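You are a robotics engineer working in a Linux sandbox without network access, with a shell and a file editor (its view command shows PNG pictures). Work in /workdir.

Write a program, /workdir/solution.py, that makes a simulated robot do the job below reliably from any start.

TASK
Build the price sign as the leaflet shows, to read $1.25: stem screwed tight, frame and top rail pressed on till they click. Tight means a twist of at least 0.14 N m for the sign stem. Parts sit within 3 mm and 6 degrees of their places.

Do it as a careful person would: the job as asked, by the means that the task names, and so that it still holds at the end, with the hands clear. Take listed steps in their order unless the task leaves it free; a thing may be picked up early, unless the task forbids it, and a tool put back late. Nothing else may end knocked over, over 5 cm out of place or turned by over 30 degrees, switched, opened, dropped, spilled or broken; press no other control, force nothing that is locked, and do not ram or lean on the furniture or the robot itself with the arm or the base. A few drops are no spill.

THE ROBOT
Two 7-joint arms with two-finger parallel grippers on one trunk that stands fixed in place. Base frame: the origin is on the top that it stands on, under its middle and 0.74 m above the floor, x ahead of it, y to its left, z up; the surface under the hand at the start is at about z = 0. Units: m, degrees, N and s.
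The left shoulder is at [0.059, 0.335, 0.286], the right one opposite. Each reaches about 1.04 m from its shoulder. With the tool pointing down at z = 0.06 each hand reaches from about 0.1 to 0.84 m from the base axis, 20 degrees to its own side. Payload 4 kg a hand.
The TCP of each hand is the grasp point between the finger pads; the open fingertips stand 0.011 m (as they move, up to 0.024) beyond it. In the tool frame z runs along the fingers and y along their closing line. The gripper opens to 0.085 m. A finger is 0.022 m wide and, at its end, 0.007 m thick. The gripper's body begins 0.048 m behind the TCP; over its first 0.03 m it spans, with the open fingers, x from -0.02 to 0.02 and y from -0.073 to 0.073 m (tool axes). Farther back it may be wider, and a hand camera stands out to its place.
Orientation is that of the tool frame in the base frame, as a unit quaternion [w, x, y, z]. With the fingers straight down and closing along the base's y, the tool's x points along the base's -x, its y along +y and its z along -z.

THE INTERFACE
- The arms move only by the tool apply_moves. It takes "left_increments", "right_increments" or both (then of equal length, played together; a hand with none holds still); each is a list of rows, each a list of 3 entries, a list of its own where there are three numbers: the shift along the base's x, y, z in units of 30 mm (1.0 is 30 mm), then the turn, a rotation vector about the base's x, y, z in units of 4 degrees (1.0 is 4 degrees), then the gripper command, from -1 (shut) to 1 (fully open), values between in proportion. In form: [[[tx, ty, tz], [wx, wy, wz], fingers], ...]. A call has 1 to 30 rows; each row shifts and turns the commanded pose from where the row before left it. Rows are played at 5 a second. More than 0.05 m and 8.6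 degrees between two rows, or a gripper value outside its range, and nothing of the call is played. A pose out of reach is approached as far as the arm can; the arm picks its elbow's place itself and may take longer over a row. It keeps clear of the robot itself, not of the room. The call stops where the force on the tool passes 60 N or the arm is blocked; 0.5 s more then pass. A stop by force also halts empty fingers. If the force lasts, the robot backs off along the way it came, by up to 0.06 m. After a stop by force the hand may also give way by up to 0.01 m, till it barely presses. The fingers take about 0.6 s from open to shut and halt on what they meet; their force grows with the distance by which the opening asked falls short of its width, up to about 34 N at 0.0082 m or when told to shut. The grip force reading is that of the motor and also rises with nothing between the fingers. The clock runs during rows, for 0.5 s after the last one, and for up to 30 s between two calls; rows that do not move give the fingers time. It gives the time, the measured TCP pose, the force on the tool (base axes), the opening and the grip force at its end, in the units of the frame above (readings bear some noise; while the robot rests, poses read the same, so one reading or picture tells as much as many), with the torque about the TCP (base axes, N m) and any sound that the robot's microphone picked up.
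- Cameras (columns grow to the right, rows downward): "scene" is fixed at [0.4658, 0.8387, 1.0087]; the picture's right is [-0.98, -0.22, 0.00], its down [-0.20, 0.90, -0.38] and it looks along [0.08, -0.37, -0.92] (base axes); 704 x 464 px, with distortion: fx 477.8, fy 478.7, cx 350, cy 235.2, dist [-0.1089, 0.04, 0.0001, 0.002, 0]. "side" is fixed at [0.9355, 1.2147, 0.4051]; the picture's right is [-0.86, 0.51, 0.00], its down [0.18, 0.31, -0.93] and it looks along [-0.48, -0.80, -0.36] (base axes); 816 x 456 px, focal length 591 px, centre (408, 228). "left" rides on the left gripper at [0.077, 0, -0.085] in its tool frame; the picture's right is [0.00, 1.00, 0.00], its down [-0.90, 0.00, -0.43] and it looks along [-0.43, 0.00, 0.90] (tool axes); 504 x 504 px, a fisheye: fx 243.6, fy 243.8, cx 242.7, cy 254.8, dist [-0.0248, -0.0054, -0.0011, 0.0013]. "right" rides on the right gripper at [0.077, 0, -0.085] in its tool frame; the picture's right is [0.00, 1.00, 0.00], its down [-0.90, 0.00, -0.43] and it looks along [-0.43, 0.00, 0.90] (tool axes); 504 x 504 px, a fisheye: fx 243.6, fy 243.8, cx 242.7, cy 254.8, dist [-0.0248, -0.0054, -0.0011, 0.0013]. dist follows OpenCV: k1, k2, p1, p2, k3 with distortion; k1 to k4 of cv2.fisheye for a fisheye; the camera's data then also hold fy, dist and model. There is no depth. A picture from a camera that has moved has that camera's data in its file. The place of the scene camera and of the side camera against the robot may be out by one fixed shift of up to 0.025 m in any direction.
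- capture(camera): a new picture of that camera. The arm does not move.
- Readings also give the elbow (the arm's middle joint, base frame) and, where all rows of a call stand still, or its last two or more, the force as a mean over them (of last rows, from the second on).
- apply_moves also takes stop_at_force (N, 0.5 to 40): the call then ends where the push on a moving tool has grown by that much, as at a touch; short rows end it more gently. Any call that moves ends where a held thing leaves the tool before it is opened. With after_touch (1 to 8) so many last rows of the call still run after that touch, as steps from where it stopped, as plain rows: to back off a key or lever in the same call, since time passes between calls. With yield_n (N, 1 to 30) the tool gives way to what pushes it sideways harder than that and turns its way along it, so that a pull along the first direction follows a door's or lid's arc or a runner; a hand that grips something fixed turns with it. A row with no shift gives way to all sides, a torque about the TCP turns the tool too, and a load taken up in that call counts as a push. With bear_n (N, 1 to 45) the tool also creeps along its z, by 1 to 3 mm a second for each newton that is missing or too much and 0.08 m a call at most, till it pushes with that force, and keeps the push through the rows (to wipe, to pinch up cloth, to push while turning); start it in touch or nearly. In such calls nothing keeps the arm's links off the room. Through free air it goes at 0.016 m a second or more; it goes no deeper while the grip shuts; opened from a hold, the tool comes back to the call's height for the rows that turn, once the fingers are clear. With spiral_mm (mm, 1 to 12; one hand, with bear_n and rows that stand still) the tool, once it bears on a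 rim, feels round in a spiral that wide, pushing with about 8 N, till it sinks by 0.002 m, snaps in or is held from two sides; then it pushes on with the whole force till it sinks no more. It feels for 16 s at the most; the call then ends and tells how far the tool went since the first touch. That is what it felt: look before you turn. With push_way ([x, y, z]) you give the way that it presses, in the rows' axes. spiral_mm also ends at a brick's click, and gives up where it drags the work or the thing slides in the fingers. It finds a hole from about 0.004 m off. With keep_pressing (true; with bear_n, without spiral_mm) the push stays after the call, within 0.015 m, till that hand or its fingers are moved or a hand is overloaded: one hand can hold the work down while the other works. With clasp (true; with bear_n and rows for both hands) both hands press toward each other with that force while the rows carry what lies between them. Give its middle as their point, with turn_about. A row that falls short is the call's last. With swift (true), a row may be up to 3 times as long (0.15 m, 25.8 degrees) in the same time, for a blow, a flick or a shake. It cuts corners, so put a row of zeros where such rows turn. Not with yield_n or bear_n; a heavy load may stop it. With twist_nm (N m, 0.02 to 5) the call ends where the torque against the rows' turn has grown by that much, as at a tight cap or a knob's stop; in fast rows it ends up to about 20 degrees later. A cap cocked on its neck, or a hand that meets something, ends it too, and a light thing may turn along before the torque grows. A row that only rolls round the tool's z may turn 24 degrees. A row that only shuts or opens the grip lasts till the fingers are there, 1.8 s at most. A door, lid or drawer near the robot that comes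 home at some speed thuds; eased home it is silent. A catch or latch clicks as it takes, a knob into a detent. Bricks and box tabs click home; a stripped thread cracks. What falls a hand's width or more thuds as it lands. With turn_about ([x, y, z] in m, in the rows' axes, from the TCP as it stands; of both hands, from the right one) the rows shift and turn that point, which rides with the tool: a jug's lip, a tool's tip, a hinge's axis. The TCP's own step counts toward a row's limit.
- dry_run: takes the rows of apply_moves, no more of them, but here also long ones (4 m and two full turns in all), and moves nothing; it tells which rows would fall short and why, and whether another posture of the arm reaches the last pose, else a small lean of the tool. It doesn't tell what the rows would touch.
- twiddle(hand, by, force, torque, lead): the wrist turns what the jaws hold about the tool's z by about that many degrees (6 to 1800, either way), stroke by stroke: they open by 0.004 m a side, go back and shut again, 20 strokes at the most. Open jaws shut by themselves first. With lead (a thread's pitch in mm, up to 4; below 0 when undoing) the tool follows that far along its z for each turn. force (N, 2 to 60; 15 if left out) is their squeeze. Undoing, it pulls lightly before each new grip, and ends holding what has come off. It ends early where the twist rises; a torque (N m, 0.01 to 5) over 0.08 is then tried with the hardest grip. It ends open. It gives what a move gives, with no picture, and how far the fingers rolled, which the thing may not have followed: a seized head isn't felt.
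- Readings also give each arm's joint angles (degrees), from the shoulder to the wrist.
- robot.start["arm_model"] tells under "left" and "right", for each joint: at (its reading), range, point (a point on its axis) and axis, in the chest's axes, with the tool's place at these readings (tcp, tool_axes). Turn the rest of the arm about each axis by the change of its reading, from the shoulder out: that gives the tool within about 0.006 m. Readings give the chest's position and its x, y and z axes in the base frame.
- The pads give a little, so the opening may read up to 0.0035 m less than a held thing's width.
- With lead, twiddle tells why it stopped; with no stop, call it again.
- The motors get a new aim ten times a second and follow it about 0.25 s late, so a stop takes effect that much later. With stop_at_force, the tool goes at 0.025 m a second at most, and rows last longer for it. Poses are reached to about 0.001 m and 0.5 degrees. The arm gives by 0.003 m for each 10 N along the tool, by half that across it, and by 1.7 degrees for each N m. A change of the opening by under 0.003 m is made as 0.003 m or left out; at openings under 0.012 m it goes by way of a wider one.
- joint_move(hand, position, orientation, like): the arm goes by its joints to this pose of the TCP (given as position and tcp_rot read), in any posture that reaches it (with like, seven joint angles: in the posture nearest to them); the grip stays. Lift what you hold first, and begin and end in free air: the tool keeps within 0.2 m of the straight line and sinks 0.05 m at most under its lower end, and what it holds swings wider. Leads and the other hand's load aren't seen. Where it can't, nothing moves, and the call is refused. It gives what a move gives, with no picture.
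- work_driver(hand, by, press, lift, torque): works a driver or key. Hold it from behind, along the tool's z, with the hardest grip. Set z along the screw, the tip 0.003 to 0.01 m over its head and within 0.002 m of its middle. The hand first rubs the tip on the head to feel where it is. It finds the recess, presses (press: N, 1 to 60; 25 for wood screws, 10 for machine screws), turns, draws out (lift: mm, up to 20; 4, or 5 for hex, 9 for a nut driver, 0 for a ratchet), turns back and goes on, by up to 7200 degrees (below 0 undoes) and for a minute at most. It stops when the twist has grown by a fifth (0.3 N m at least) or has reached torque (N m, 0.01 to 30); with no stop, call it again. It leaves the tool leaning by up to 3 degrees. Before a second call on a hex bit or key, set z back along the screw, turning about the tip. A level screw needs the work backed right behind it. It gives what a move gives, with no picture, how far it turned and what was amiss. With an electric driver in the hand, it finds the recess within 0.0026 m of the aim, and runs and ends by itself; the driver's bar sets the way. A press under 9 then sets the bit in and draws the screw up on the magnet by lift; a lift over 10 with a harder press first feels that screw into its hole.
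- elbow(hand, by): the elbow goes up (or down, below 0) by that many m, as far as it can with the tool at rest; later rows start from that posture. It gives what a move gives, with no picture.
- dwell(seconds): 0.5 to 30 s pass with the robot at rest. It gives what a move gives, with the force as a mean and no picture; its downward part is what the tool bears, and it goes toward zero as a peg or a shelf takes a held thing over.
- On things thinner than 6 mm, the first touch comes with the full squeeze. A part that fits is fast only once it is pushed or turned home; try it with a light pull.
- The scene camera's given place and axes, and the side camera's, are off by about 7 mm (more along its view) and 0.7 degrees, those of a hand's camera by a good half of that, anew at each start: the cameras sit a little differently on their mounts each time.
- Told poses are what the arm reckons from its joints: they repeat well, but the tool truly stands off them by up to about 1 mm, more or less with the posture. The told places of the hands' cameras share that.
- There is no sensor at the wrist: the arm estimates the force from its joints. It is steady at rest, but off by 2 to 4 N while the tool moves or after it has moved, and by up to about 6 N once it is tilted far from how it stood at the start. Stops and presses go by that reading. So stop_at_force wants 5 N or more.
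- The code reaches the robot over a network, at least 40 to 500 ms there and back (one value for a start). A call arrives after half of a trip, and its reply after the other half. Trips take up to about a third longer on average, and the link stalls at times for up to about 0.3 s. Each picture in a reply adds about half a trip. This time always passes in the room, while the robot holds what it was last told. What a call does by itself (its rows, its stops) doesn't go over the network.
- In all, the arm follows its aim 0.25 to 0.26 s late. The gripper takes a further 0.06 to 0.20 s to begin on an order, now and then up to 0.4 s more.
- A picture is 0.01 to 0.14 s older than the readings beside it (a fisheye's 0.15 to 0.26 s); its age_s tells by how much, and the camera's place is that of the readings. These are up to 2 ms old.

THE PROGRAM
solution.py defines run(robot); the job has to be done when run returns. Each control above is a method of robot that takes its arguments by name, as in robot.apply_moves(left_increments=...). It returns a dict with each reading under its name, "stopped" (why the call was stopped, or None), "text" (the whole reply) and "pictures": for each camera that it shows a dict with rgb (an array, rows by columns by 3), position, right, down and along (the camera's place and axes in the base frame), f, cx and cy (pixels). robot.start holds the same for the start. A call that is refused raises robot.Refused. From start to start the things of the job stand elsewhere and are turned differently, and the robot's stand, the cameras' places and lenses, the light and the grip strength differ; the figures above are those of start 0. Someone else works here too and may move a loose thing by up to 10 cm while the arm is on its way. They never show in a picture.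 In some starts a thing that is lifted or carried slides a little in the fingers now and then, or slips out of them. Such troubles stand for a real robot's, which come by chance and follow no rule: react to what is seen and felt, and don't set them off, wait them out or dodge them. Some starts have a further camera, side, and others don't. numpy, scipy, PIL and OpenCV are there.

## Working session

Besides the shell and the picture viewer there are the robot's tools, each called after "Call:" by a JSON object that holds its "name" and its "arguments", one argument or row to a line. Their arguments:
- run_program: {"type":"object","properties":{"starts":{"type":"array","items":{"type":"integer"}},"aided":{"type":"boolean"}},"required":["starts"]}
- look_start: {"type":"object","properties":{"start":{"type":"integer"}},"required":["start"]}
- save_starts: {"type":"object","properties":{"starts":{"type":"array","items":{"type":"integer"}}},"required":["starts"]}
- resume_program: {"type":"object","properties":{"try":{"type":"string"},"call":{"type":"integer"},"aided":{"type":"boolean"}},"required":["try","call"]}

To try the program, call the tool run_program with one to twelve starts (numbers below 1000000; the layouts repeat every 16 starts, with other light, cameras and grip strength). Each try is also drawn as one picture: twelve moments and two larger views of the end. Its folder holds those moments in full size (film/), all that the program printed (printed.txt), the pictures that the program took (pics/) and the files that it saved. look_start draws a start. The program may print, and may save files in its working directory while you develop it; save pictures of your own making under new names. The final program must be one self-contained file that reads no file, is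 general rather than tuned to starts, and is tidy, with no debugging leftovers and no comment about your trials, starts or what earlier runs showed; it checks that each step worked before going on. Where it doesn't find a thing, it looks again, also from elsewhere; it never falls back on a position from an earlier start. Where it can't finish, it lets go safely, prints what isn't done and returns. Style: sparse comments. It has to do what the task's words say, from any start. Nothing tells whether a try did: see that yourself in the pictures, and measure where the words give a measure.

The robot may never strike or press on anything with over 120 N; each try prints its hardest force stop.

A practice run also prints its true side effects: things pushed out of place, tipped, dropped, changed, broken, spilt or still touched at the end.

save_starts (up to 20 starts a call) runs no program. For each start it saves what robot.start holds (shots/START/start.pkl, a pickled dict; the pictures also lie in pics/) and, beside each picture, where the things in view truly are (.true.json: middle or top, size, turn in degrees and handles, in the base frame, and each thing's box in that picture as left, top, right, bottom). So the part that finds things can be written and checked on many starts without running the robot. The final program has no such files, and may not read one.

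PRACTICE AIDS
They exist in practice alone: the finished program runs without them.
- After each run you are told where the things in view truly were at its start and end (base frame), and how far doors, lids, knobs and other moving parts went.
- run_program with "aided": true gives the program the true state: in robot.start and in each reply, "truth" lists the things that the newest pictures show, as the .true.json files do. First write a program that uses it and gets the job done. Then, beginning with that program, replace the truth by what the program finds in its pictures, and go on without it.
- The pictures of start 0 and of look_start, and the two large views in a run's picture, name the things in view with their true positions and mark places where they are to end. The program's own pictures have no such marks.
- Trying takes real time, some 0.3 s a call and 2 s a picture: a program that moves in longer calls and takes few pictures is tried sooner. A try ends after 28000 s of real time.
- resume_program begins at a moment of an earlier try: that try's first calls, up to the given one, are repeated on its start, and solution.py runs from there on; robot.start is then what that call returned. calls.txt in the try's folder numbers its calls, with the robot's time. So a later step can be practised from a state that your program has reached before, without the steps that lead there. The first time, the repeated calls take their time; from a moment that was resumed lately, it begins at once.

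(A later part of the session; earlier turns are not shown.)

```bash
cd /workdir && cat src/g_handling.py src/h_job.py
```

```text
# ---------------------------------------------------------------- handling parts

LETTING_GO = 0.009
SPOTS = apply(BENCH, [(x, y, 0) for x in np.arange(-0.33, 0.2, 0.04) for y in np.arange(-0.17, 0.06, 0.04)])
MEETINGS = np.array(list(itertools.product((0.36, 0.44, 0.52), (0.14, 0.26, 0.38), (0.2, 0.28))))


def cheapest(options, rough, extra):
    """The least cost and its option; the slow `extra` is worked out only while it can matter."""
    best, least = None, np.inf
    for k in np.argsort(rough)[:400]:
        if rough[k] + 0.1 >= least:
            break
        cost = rough[k] + extra(options[k])
        if cost < least:
            best, least = options[k], cost
    return least, best


def scattered(shape, attitudes, places, along=(1, 1, 1)):
    """Every attitude with the shape's middle at every place."""
    centres = attitudes[:, :3, :3] @ shape.centre + attitudes[:, :3, 3]
    return moved(attitudes, (places[:, None] - centres) * along).reshape(-1, 4, 4)


@functools.lru_cache(None)
def apart(a, b):
    """Whether two hands can have these grips on one thing at a time."""
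    return angle(a.T[:3, 2], b.T[:3, 2]) > 65 and all(
        gripper(a.T @ shift(z=-i), a.opening).clearance(gripper(b.T @ shift(z=-j), b.opening), 0.005) > 0.0025
        for i, j in ((0, 0), (0.025, 0), (0, 0.025)))


class Handler(Cell):
    """Picks parts up, changes the grip on them and sets them in."""

    def crowding(self, T, opening, thing):
        """A cost for the want of room on the way to T along the fingers."""
        cost, bodies = 0.0, [gripper(T @ shift(z=-back), opening) for back in (0, 0.015, 0.04)]
        for obstacle in [*SURROUNDINGS, *self.standing([thing])]:
            room = min(body.clearance(obstacle, 0.012) for body in bodies)
            if room < -0.2 * MM:
                return np.inf
            cost += 0.6 * (1 - room / 0.012) ** 3
        return cost

    def picking(self, thing, grip):
        T = thing.T @ grip.T
        cost = grip.cost + self.left.reach(T)
        return cost + self.crowding(T, grip.opening, thing) if cost < np.inf else cost

    def placing(self, thing, grip, seat, homes):
        """The cost of setting a thing at the best of its homes on the seat with that grip, and that home."""
        places, costs = zip(*homes)
        return cheapest(places, self.left.reach(seat.T @ np.array(places) @ grip.T) + costs,
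                        lambda home: self.crowding(seat.T @ home @ grip.T, grip.width + LETTING_GO, thing))

    def direct_grip(self, thing, seat, homes):
        """The best grip that both takes the thing from where it is and sets it in, or None."""
        def extra(grip):
            cost = self.crowding(thing.T @ grip.T, grip.opening, thing)
            return cost + self.placing(thing, grip, seat, homes)[0] if cost < np.inf else cost

        return cheapest(thing.kind.grips, [g.cost + self.left.reach(thing.T @ g.T) for g in thing.kind.grips], extra)[1]

    def laying(self, thing, grip, onward=()):
        """The cost of laying a thing on the best free spot, where one of the onward grips can take it, and its pose."""
        def above_bench(rest, g):
            return gripper(rest @ g.T, g.opening).heights[0] > -1.5 * MM

        def extra(T):
            if min(Body(thing.shape, T).clearance(o) for o in self.standing([thing])) < 0.02 \
                    or apply(inv(BENCH) @ T, thing.shape.corners)[:, 1].max() > 0.1:
                return np.inf
            return sum(self.crowding(moved(T, UP * 1.5 * MM) @ g.T, g.opening, thing) for g in [grip, *again[:1]])

        found = [(np.inf, None)]
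        for rest in thing.kind.rests:
            again = sorted((g for g in onward if above_bench(rest, g)), key=onward.get) if onward else []
            if above_bench(rest, grip) and (again or not onward):
                poses = scattered(thing.shape, pose(R=rot(np.arange(0, 360, 15)[:, None] * UP)) @ rest, SPOTS, (1, 1, 0))
                rough = sum(self.left.reach(poses @ g.T) for g in [grip, *again[:1]])
                found.append(cheapest(poses, rough + np.linalg.norm(poses[:, :3, 3] - thing.T[:3, 3], axis=1), extra))
        return min(found, key=lambda f: f[0])

    def meeting(self, thing, left, right):
        """The cost of the best pose of a thing in the air for both hands to have these grips on it, and that pose."""
        poses = scattered(thing.shape, pose(R=Rotation.random(900, random_state=0).as_matrix()), MEETINGS)
        poses = poses[(poses @ left.T)[:, 1, 2] < (poses @ right.T)[:, 1, 2] - 0.8]
        return cheapest(poses, self.left.reach(poses @ left.T) + self.right.reach(poses @ right.T),
                        lambda T: 5 * sum(self.crowding(moved(T, -UP * 0.03) @ g.T, OPEN, thing) for g in (left, right)))

    def relay(self, thing, first, onward):
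        """The cost of the best way from the left hand's grip, by one of the right hand's, to an onward grip."""
        options = [(g, last) for g in thing.kind.grips if apart(first, g) for last in onward if apart(g, last)]
        return cheapest(options, [g.cost + onward[last] for g, last in options],
                        lambda way: self.meeting(thing, first, way[0])[0] + self.meeting(thing, way[1], way[0])[0])

    def shut_on(self, hand, thing, grip):
        """Shuts the fingers on a thing, which they turn and shift till it lies flat between them."""
        hand.fingers(0)
        note("grip", thing, hand.width / MM, *difference(thing.T @ grip.T, hand.T))  #DEV
        if not -4.5 * MM < hand.width - grip.width < 2.5 * MM:
            hand.fingers(grip.opening)
            hand.line(hand.aim @ shift(z=-HOVER))
            raise Trouble(f"the fingers missed the {thing.name}")
        hand.load, hand.grip = thing, grip
        hand.hold = inv(nudged(grip.T, difference(thing.T @ grip.T, hand.T) * (1, 0, 1, 0, 1, 0)))

    def come_to(self, thing, grip):
        """Brings the open fingers round a thing, with a last look at it on the way."""
        hand = self.left
        hand.fingers(grip.opening)
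        hand.travel(thing.T @ grip.T @ shift(z=-HOVER))
        self.follow(thing.root, [hand.look()])
        hand.line(thing.T @ grip.T @ shift(z=0.01 - HOVER))
        goal = thing.T @ grip.T @ shift(z=0.5 * MM)
        if hand.feel(goal, 10) > 3 * MM and hand.feel(goal, 10) > 3 * MM:
            hand.line(hand.aim @ shift(z=-0.05))
            raise Trouble(f"something is in the way of the fingers at the {thing.name}")

    def pick(self, thing, grip):
        hand = self.left
        self.come_to(thing, grip)
        self.shut_on(hand, thing, grip)
        thing.seat, thing.askew = None, False
        hand.line(moved(hand.aim, UP * 0.02), 0.004)
        hand.line(moved(hand.aim, UP * 0.045))

    def lay(self, T):
        """Lays the left hand's load on the bench."""
        hand, thing = self.left, self.left.load
        hand.travel(moved(T, UP * 0.05) @ inv(hand.hold))
        self.check_hold(hand, hand.look())
        goal = T @ inv(hand.hold)
        hand.line(moved(goal, UP * 0.008))
        hand.feel(moved(goal, -UP * 2 * MM))
        self.release(hand)
        thing.T = T

    def meet(self, thing, guest, grip):
        """Brings the other hand before the held thing, ready for that grip, and returns its view of it."""
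        host = self.other(guest)
        T = self.meeting(thing, *[grip if hand is guest else host.grip for hand in self.hands])[1]
        if T is None:
            raise Trouble(f"the hands can't meet at the {thing.name}")
        guest.fingers(grip.opening)
        if np.linalg.norm(guest.aim[:3, 3] - host.aim[:3, 3]) < 0.2:
            guest.travel(guest.waiting)
        host.travel(T @ host.grip.T)
        guest.travel(T @ grip.T @ shift(z=-HOVER))
        view = guest.look()
        free = Free([thing], (2, 0.5, 3, 0.3, 3, 0.3), host.T @ shift(z=0.012))
        matched = share(fit([thing], [view], [free], [gripper(host.T, host.width)], (12, 8, 5, 3, 2))[thing])
        note("meet", thing, matched, *free.value)  #DEV
        if matched < 0.4:
            free.set(0)
        return view

    def show(self, thing):
        """Shows the faces of the held thing to the right hand's camera till it is read."""
        hand = self.left
        facing = [Grip(pose(thing.shape.centre + s * Y * 0.1, axes(-s * Y, x)) @ turn(y=25) @ shift(-0.04), 0, OPEN, 0)
                  for s in (1, -1) for x in (X, -X, UP, -UP)]
        for side in sorted((facing[:4], facing[4:]), key=lambda side: side[0].T[:3, 2] @ hand.grip.T[:3, 2]):
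            grip = min(side, key=lambda g: self.meeting(thing, hand.grip, g)[0] if apart(hand.grip, g) else np.inf)
            view = self.meet(thing, self.right, grip)
            before = thing.T
            self.read(thing, [view])
            change = inv(before) @ thing.T
            hand.hold, hand.grip = hand.hold @ change, Grip(inv(change) @ hand.grip.T, hand.grip.width, hand.grip.opening, 0)
            if thing.way_known:
                return
        raise Trouble(f"the {thing.name} can't be read")

    def hand_over(self, thing, taker, grip):
        giver = self.other(taker)
        self.meet(thing, taker, grip)
        goal = thing.T @ grip.T
        taker.line(goal @ shift(z=0.02 - HOVER))
        if taker.feel(goal, 10) > 3 * MM:
            taker.line(taker.aim @ shift(z=-0.05))
            raise Trouble(f"the {taker.name} hand can't get at the {thing.name}")
        self.shut_on(taker, thing, grip)
        giver.load = None
        giver.fingers(giver.grip.opening)
        giver.line(giver.aim @ shift(z=-HOVER))

    def take(self, thing, seat, homes):
        """Picks a thing up; where no grip from there will set it in, it is first laid somewhere handier."""
        self.inspect(thing)
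        grip = thing.way_known and self.direct_grip(thing, seat, homes)
        if grip:
            return self.pick(thing, grip)
        onward = self.setting_grips(thing, seat, homes)
        options = sorted((cost, k) for k, g in enumerate(thing.kind.grips) if (cost := self.picking(thing, g)) < np.inf)
        options = [thing.kind.grips[k] for _, k in options[:8]]
        for grip in options if thing.way_known and onward else ():
            T = self.laying(thing, grip, onward)[1]
            if T is not None:
                self.pick(thing, grip)
                return self.lay(T)
        for grip in options:
            if self.relay(thing, grip, onward)[1]:
                return self.pick(thing, grip)
        raise Trouble(f"the {thing.name} can't be gripped where it is")

    def setting_grips(self, thing, seat, homes):
        return {g: cost for g in thing.kind.grips if (cost := g.cost + self.placing(thing, g, seat, homes)[0]) < np.inf}

    def fetch(self, thing, seat, homes):
        """Gets a thing into the left hand so that it can be set on the seat. Returns the home to aim for."""
        for _ in range(5):
            if not self.holder(thing):
                self.take(thing, seat, homes)
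            elif not thing.way_known:
                self.show(thing)
            elif self.right.load:
                onward = self.setting_grips(thing, seat, homes)
                options = [g for g in onward if apart(self.right.grip, g)]
                grip = cheapest(options, [onward[g] for g in options], lambda g: self.meeting(thing, g, self.right.grip)[0])[1]
                if grip is None:
                    break
                self.hand_over(thing, self.left, grip)
            elif (home := self.placing(thing, self.left.grip, seat, homes)[1]) is not None:
                self.park()
                return home
            elif way := self.relay(thing, self.left.grip, self.setting_grips(thing, seat, homes))[1]:
                self.hand_over(thing, self.right, way[0])
            else:
                break
        raise Trouble(f"no grip on the {thing.name} will set it in")

    def park(self):
        if gap(self.right.aim, self.right.waiting)[0] > 0.01:
            self.right.travel(self.right.waiting)

    def lower(self, seat, home, entry, enough, spiral):
        """Lowers the load, which meets the seat `entry` above its home, till it is within `enough` of that."""
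        hand, thing = self.left, self.left.load

        def over(height):
            return seat.T @ shift(z=height) @ home @ inv(hand.hold)

        def height():
            return (inv(seat.T) @ thing.T - home)[2, 3]

        def sight():
            view = hand.look()
            self.check_hold(hand, view)
            self.follow(seat.root, [view])

        if seat.lost:
            raise Trouble(f"the {seat.name} is not to be seen")
        top = max(t.heights[1] for t in self.group(seat.root))
        hand.travel(over(max(top + 0.015 - hand.lowest(over(0)), entry + 0.02)))
        sight()
        for _ in range(2):
            hand.line(over(entry + 0.008))
            sight()
            hand.line(over(entry + 0.004))
            note("aim", thing, *difference(over(entry + 0.004), hand.T))  #DEV
            hand.feel(over(-MM))
            note("felt", thing, height() / MM)  #DEV
            if height() > enough:
                hand.press(8, spiral_mm=spiral)
                note("spiralled", thing, height() / MM)  #DEV
            if height() < enough:
                return
            hand.line(moved(hand.aim, UP * (entry + 0.008 - height())), 0.005)
        raise Trouble(f"the {thing.name} does not go in")

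    def release(self, hand, seat=None, home=None):
        thing, hand.load = hand.load, None
        if seat:
            thing.seat, thing.T, thing.fallen = seat, seat.T @ home, False
        hand.fingers(hand.grip.width + LETTING_GO)
        hand.line(hand.aim @ shift(z=-0.03), 0.008)
        hand.line(hand.aim @ shift(z=-0.03))

    def put_down(self, hand):
        """Gets rid of the load on a free spot, as gently as the grip allows."""
        thing = hand.load
        T = self.laying(thing, hand.grip)[1] if hand is self.left else None
        if T is not None:
            return self.lay(T)
        attitudes = pose(R=rot(np.arange(0, 360, 15)[:, None] * UP)) @ thing.T
        poses = scattered(thing.shape, attitudes, SPOTS + UP * 0.1) @ inv(hand.hold)
        T = cheapest(poses, hand.reach(poses), lambda T: 100 * (0.03 - min(
            body.clearance(o) for body in hand.bodies(moved(T, -UP * hand.lowest(T))) for o in self.standing())))[1]
        if T is not None:
            hand.travel(T)
        hand.feel(moved(hand.aim, -UP * hand.lowest(hand.aim)))
        self.release(hand)
        thing.lose()

    def recover(self):
        """Draws the hands back and finds out afresh where everything is."""
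        for hand in self.hands:
            hand.unload()
            if not hand.load and hand.clearance(hand.aim) < 0.005:
                hand.fingers(max(hand.opening, hand.width + LETTING_GO * (hand.width > 0.002)))
                hand.feel(hand.aim @ shift(z=-0.04), 15)
        self.park()
        self.survey()


# ---------------------------------------------------------------- the job

TIGHT = 0.2
RAIL_RESTING = shift(z=4.5 * MM) @ RAIL_HOME
STEM_HOMES = [(turn(z=a) @ STEM_ON_STUD, 0) for a in range(0, 360, 15)]
RAIL_HOMES = [(RAIL_RESTING @ turn(z=a), 0) for a in (0, 180)]
FLASH_HOMES = [(FLASH_HOME @ turn(z=a), 0) for a in (0, 180)]
STEM_TURNING = [g for a in range(0, 180, 15) for g in grips(0, 24, 45, direction(a), -UP, (0, 0, 24))]
RAIL_PRESSING = grips(0, 0, 0, Y, -UP, (0, 0, 22), (0, 10, -10))


def tile_homes(label):
    """A tile's place in the frame and, for grips that don't fit in there, the place to let it slide in from."""
    home = TILE_HOMES[PRICE.index(label)]
    return [(home, 0), (shift(z=28 * MM) @ home, 3)]


class Assembly(Handler):
    """The leaflet's steps. Each goes on from wherever an earlier attempt at it left off."""

    def find_parts(self):
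        if not self.surveys:
            place_camera_by_fingers([View(self.robot.start["pictures"]["right"], self.right.width, self.right.mount)])
            self.park()
            self.survey()
        missing = [t.name for t in self.things if t.lost and t.root is t and t is not self.leaflet]
        if missing:
            raise Trouble(f"not found: {', '.join(missing)}")

    def examine(self, thing, within):
        """Looks at the sign and makes sure that a part sits where it is thought to."""
        front = (self.frame.T if self.frame.root is self.foot else FACING)[:3, 1]
        views = self.look_at(thing, (heading(-front), 28), distance=0.2)
        self.follow(self.foot, views)
        home = thing.T
        matched = self.adjust(thing, views, (2, 0, 4, 0, 2, 0))
        (off, turned), thing.T = gap(home, thing.T), home
        if thing.shape in (TILE, RAIL):
            self.read(thing, views)
        if matched < 0.3 or off > within or turned > 4 or thing.T[2, 2] < 0:
            thing.lose()
            raise Trouble(f"the {thing.name} does not sit as it should")

    def fit_stem(self):
        hand, stem = self.left, self.stem
        if stem.seat is not self.foot:
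            home = self.fetch(stem, self.foot, STEM_HOMES)
            self.lower(self.foot, home, 7 * MM, 2.5 * MM, 4)
            self.release(hand, self.foot, home)
            self.examine(stem, 8 * MM)
        self.come_to(stem, min(STEM_TURNING, key=lambda g: self.picking(stem, g)))
        level = hand.aim
        for _ in range(6):
            reply = hand.call("twiddle", hand=hand.name, by=720, force=15, torque=TIGHT, lead=1.25)
            note("twiddle", stem, reply["stopped"], reply.get("fingers rolled"))  #DEV
            if "twist" in (reply["stopped"] or "") and abs(reply.get("fingers rolled", 0)) < 30:
                break
        hand.opening = hand.width
        hand.call("elbow", hand=hand.name, by=0.3)
        hand.line(moved(level, -UP * 0.008))
        hand.fingers(0)
        hand.tare, untwisted = hand.reading("force"), hand.reading("moment")[2]
        twist = hand.press(10, [hand.aim @ turn(z=2 * max(k, 0)) for k in range(-2, 11)])["left_moment"][2] - untwisted
        note("twist", stem, twist)  #DEV
        hand.fingers(0.045)
        hand.line(moved(hand.aim, UP * HOVER))
        if twist < TIGHT:
            raise Trouble("the stem is not tight")
        stem.T = moved(stem.T, UP * (STEM_HOME - stem.T)[2, 3])

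    def sign_yaw(self):
        """The frame's home: facing the bench's front, or as near to that as leaves room for the later steps."""
        frame, before = self.frame, self.frame.T
        homes = [inv(self.foot.T) @ pose(self.foot.T[:3, 3]) @ FACING @ turn(z=a) @ FRAME_HOME for a in (0, 15, -15, 30, -30)]
        rail = Body(RAIL, before)
        later = [(t, frame, tile_homes(t.label)[:1]) for t in self.tiles if t.label in PRICE]
        later.append((self.flash, rail, FLASH_HOMES))
        snags = []
        for home in homes:
            frame.T = self.foot.T @ home
            rail.T = frame.T @ RAIL_HOME
            snags.append(sum(self.direct_grip(*step) is None for step in later)
                         + all(abs(g.T[2, 2]) > 0.5 for g in self.setting_grips(self.rail, frame, RAIL_HOMES)))
            if not snags[-1]:
                break
        frame.T = before
        note("snags", frame, *snags)  #DEV
        return [(home, 10 * n + k) for k, (home, n) in enumerate(zip(homes, snags + [2] * len(homes)))]

    def fit_frame(self):
        hand, frame = self.left, self.frame
        home = self.fetch(frame, self.foot, self.sign_yaw())
        self.lower(self.foot, home, 17 * MM, 8 * MM, 4)
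        clicked = self.click()
        self.release(hand, self.foot, home)
        if not clicked:
            self.examine(frame, 2 * MM)

    def click(self):
        for force in (28, 42):
            reply = self.left.press(force)
            note("press", self.frame, reply.get("heard"), reply["left_position"][2] / MM)  #DEV
            if reply.get("heard"):
                return True
        return False

    def read_tiles(self):
        block = self.numeral_block
        for turned in (0, 180):
            views = self.look_at(block, (heading(-block.T[:3, 1]) + turned, 52), distance=0.26)
            self.follow(block, views)
            for tile in self.tiles:
                if not tile.way_known:
                    self.read(tile, views)
            if set(PRICE) <= {t.label for t in self.tiles}:
                return
        raise Trouble("the tiles of the price can't be told from the others")

    def fit_tile(self, label):
        tile, homes = next(t for t in self.tiles if t.label == label), tile_homes(label)
        if tile.seat is not self.frame:
            home = self.fetch(tile, self.frame, homes)
            self.lower(self.frame, home, 46 * MM - (home - homes[0][0])[2, 3], 8 * MM, 3)
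            self.release(self.left, self.frame, homes[0][0])
        self.examine(tile, 3 * MM)

    def fit_rail(self):
        hand, rail = self.left, self.rail
        if rail.seat is not self.frame:
            home = self.fetch(rail, self.frame, RAIL_HOMES)
            self.lower(self.frame, home, 5.5 * MM, 2.5 * MM, 3)
            self.release(hand, self.frame, home)
            self.examine(rail, 5 * MM)
        grip = min(RAIL_PRESSING, key=lambda g: self.picking(rail, g))
        hand.fingers(0)
        hand.travel(moved(rail.T @ grip.T, UP * 0.045))
        self.follow(self.foot, [hand.look()])
        hand.line(moved(rail.T @ grip.T, UP * 0.008))
        hand.feel(moved(rail.T @ grip.T, -UP * 0.006))
        note("touch", rail, *difference(rail.T @ grip.T, hand.T))  #DEV
        for force in (20, 30, 42):
            reply = hand.press(force)
            note("press", rail, reply.get("heard"), *difference(rail.T @ grip.T, hand.T))  #DEV
        hand.line(moved(hand.aim, UP * 0.04))
        rail.T = moved(rail.T, UP * (self.frame.T @ RAIL_HOME - rail.T)[2, 3])
        self.examine(rail, 2 * MM)

    def fit_flash(self):
        if self.flash.seat is not self.rail:
            home = self.fetch(self.flash, self.rail, FLASH_HOMES)
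            self.lower(self.rail, home, 12 * MM, 4 * MM, 3)
            self.release(self.left, self.rail, home)
        self.examine(self.flash, 3 * MM)

    def attempt(self, step, *arguments):
        for tries in range(5):
            try:
                if tries:
                    self.recover()
                step(*arguments)
                return True
            except Trouble as trouble:
                print(f"Trouble: {trouble}")
                note("TROUBLE", self.foot, trouble)  #DEV
        return False

    def build(self):
        """Goes through the steps. Returns those that are not done."""
        steps = {"find the parts": (self.find_parts,), "read the tiles": (self.read_tiles,),
                 "screw the stem on": (self.fit_stem,), "press the frame on": (self.fit_frame,),
                 **{f"put tile {label} in": (self.fit_tile, label) for label in PRICE},
                 "press the rail on": (self.fit_rail,), "put the flash in": (self.fit_flash,)}
        for name in list(steps):
            if not self.attempt(*steps[name]):
                break
            del steps[name]
        return list(steps)


def run(robot):
    job = Assembly(robot)
    undone = job.build()
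    for hand in job.hands:
        if hand.load:
            job.put_down(hand)
    job.left.travel(job.left.waiting)
    print("Not done: " + "; ".join(undone) if undone else "The sign is built.")
```

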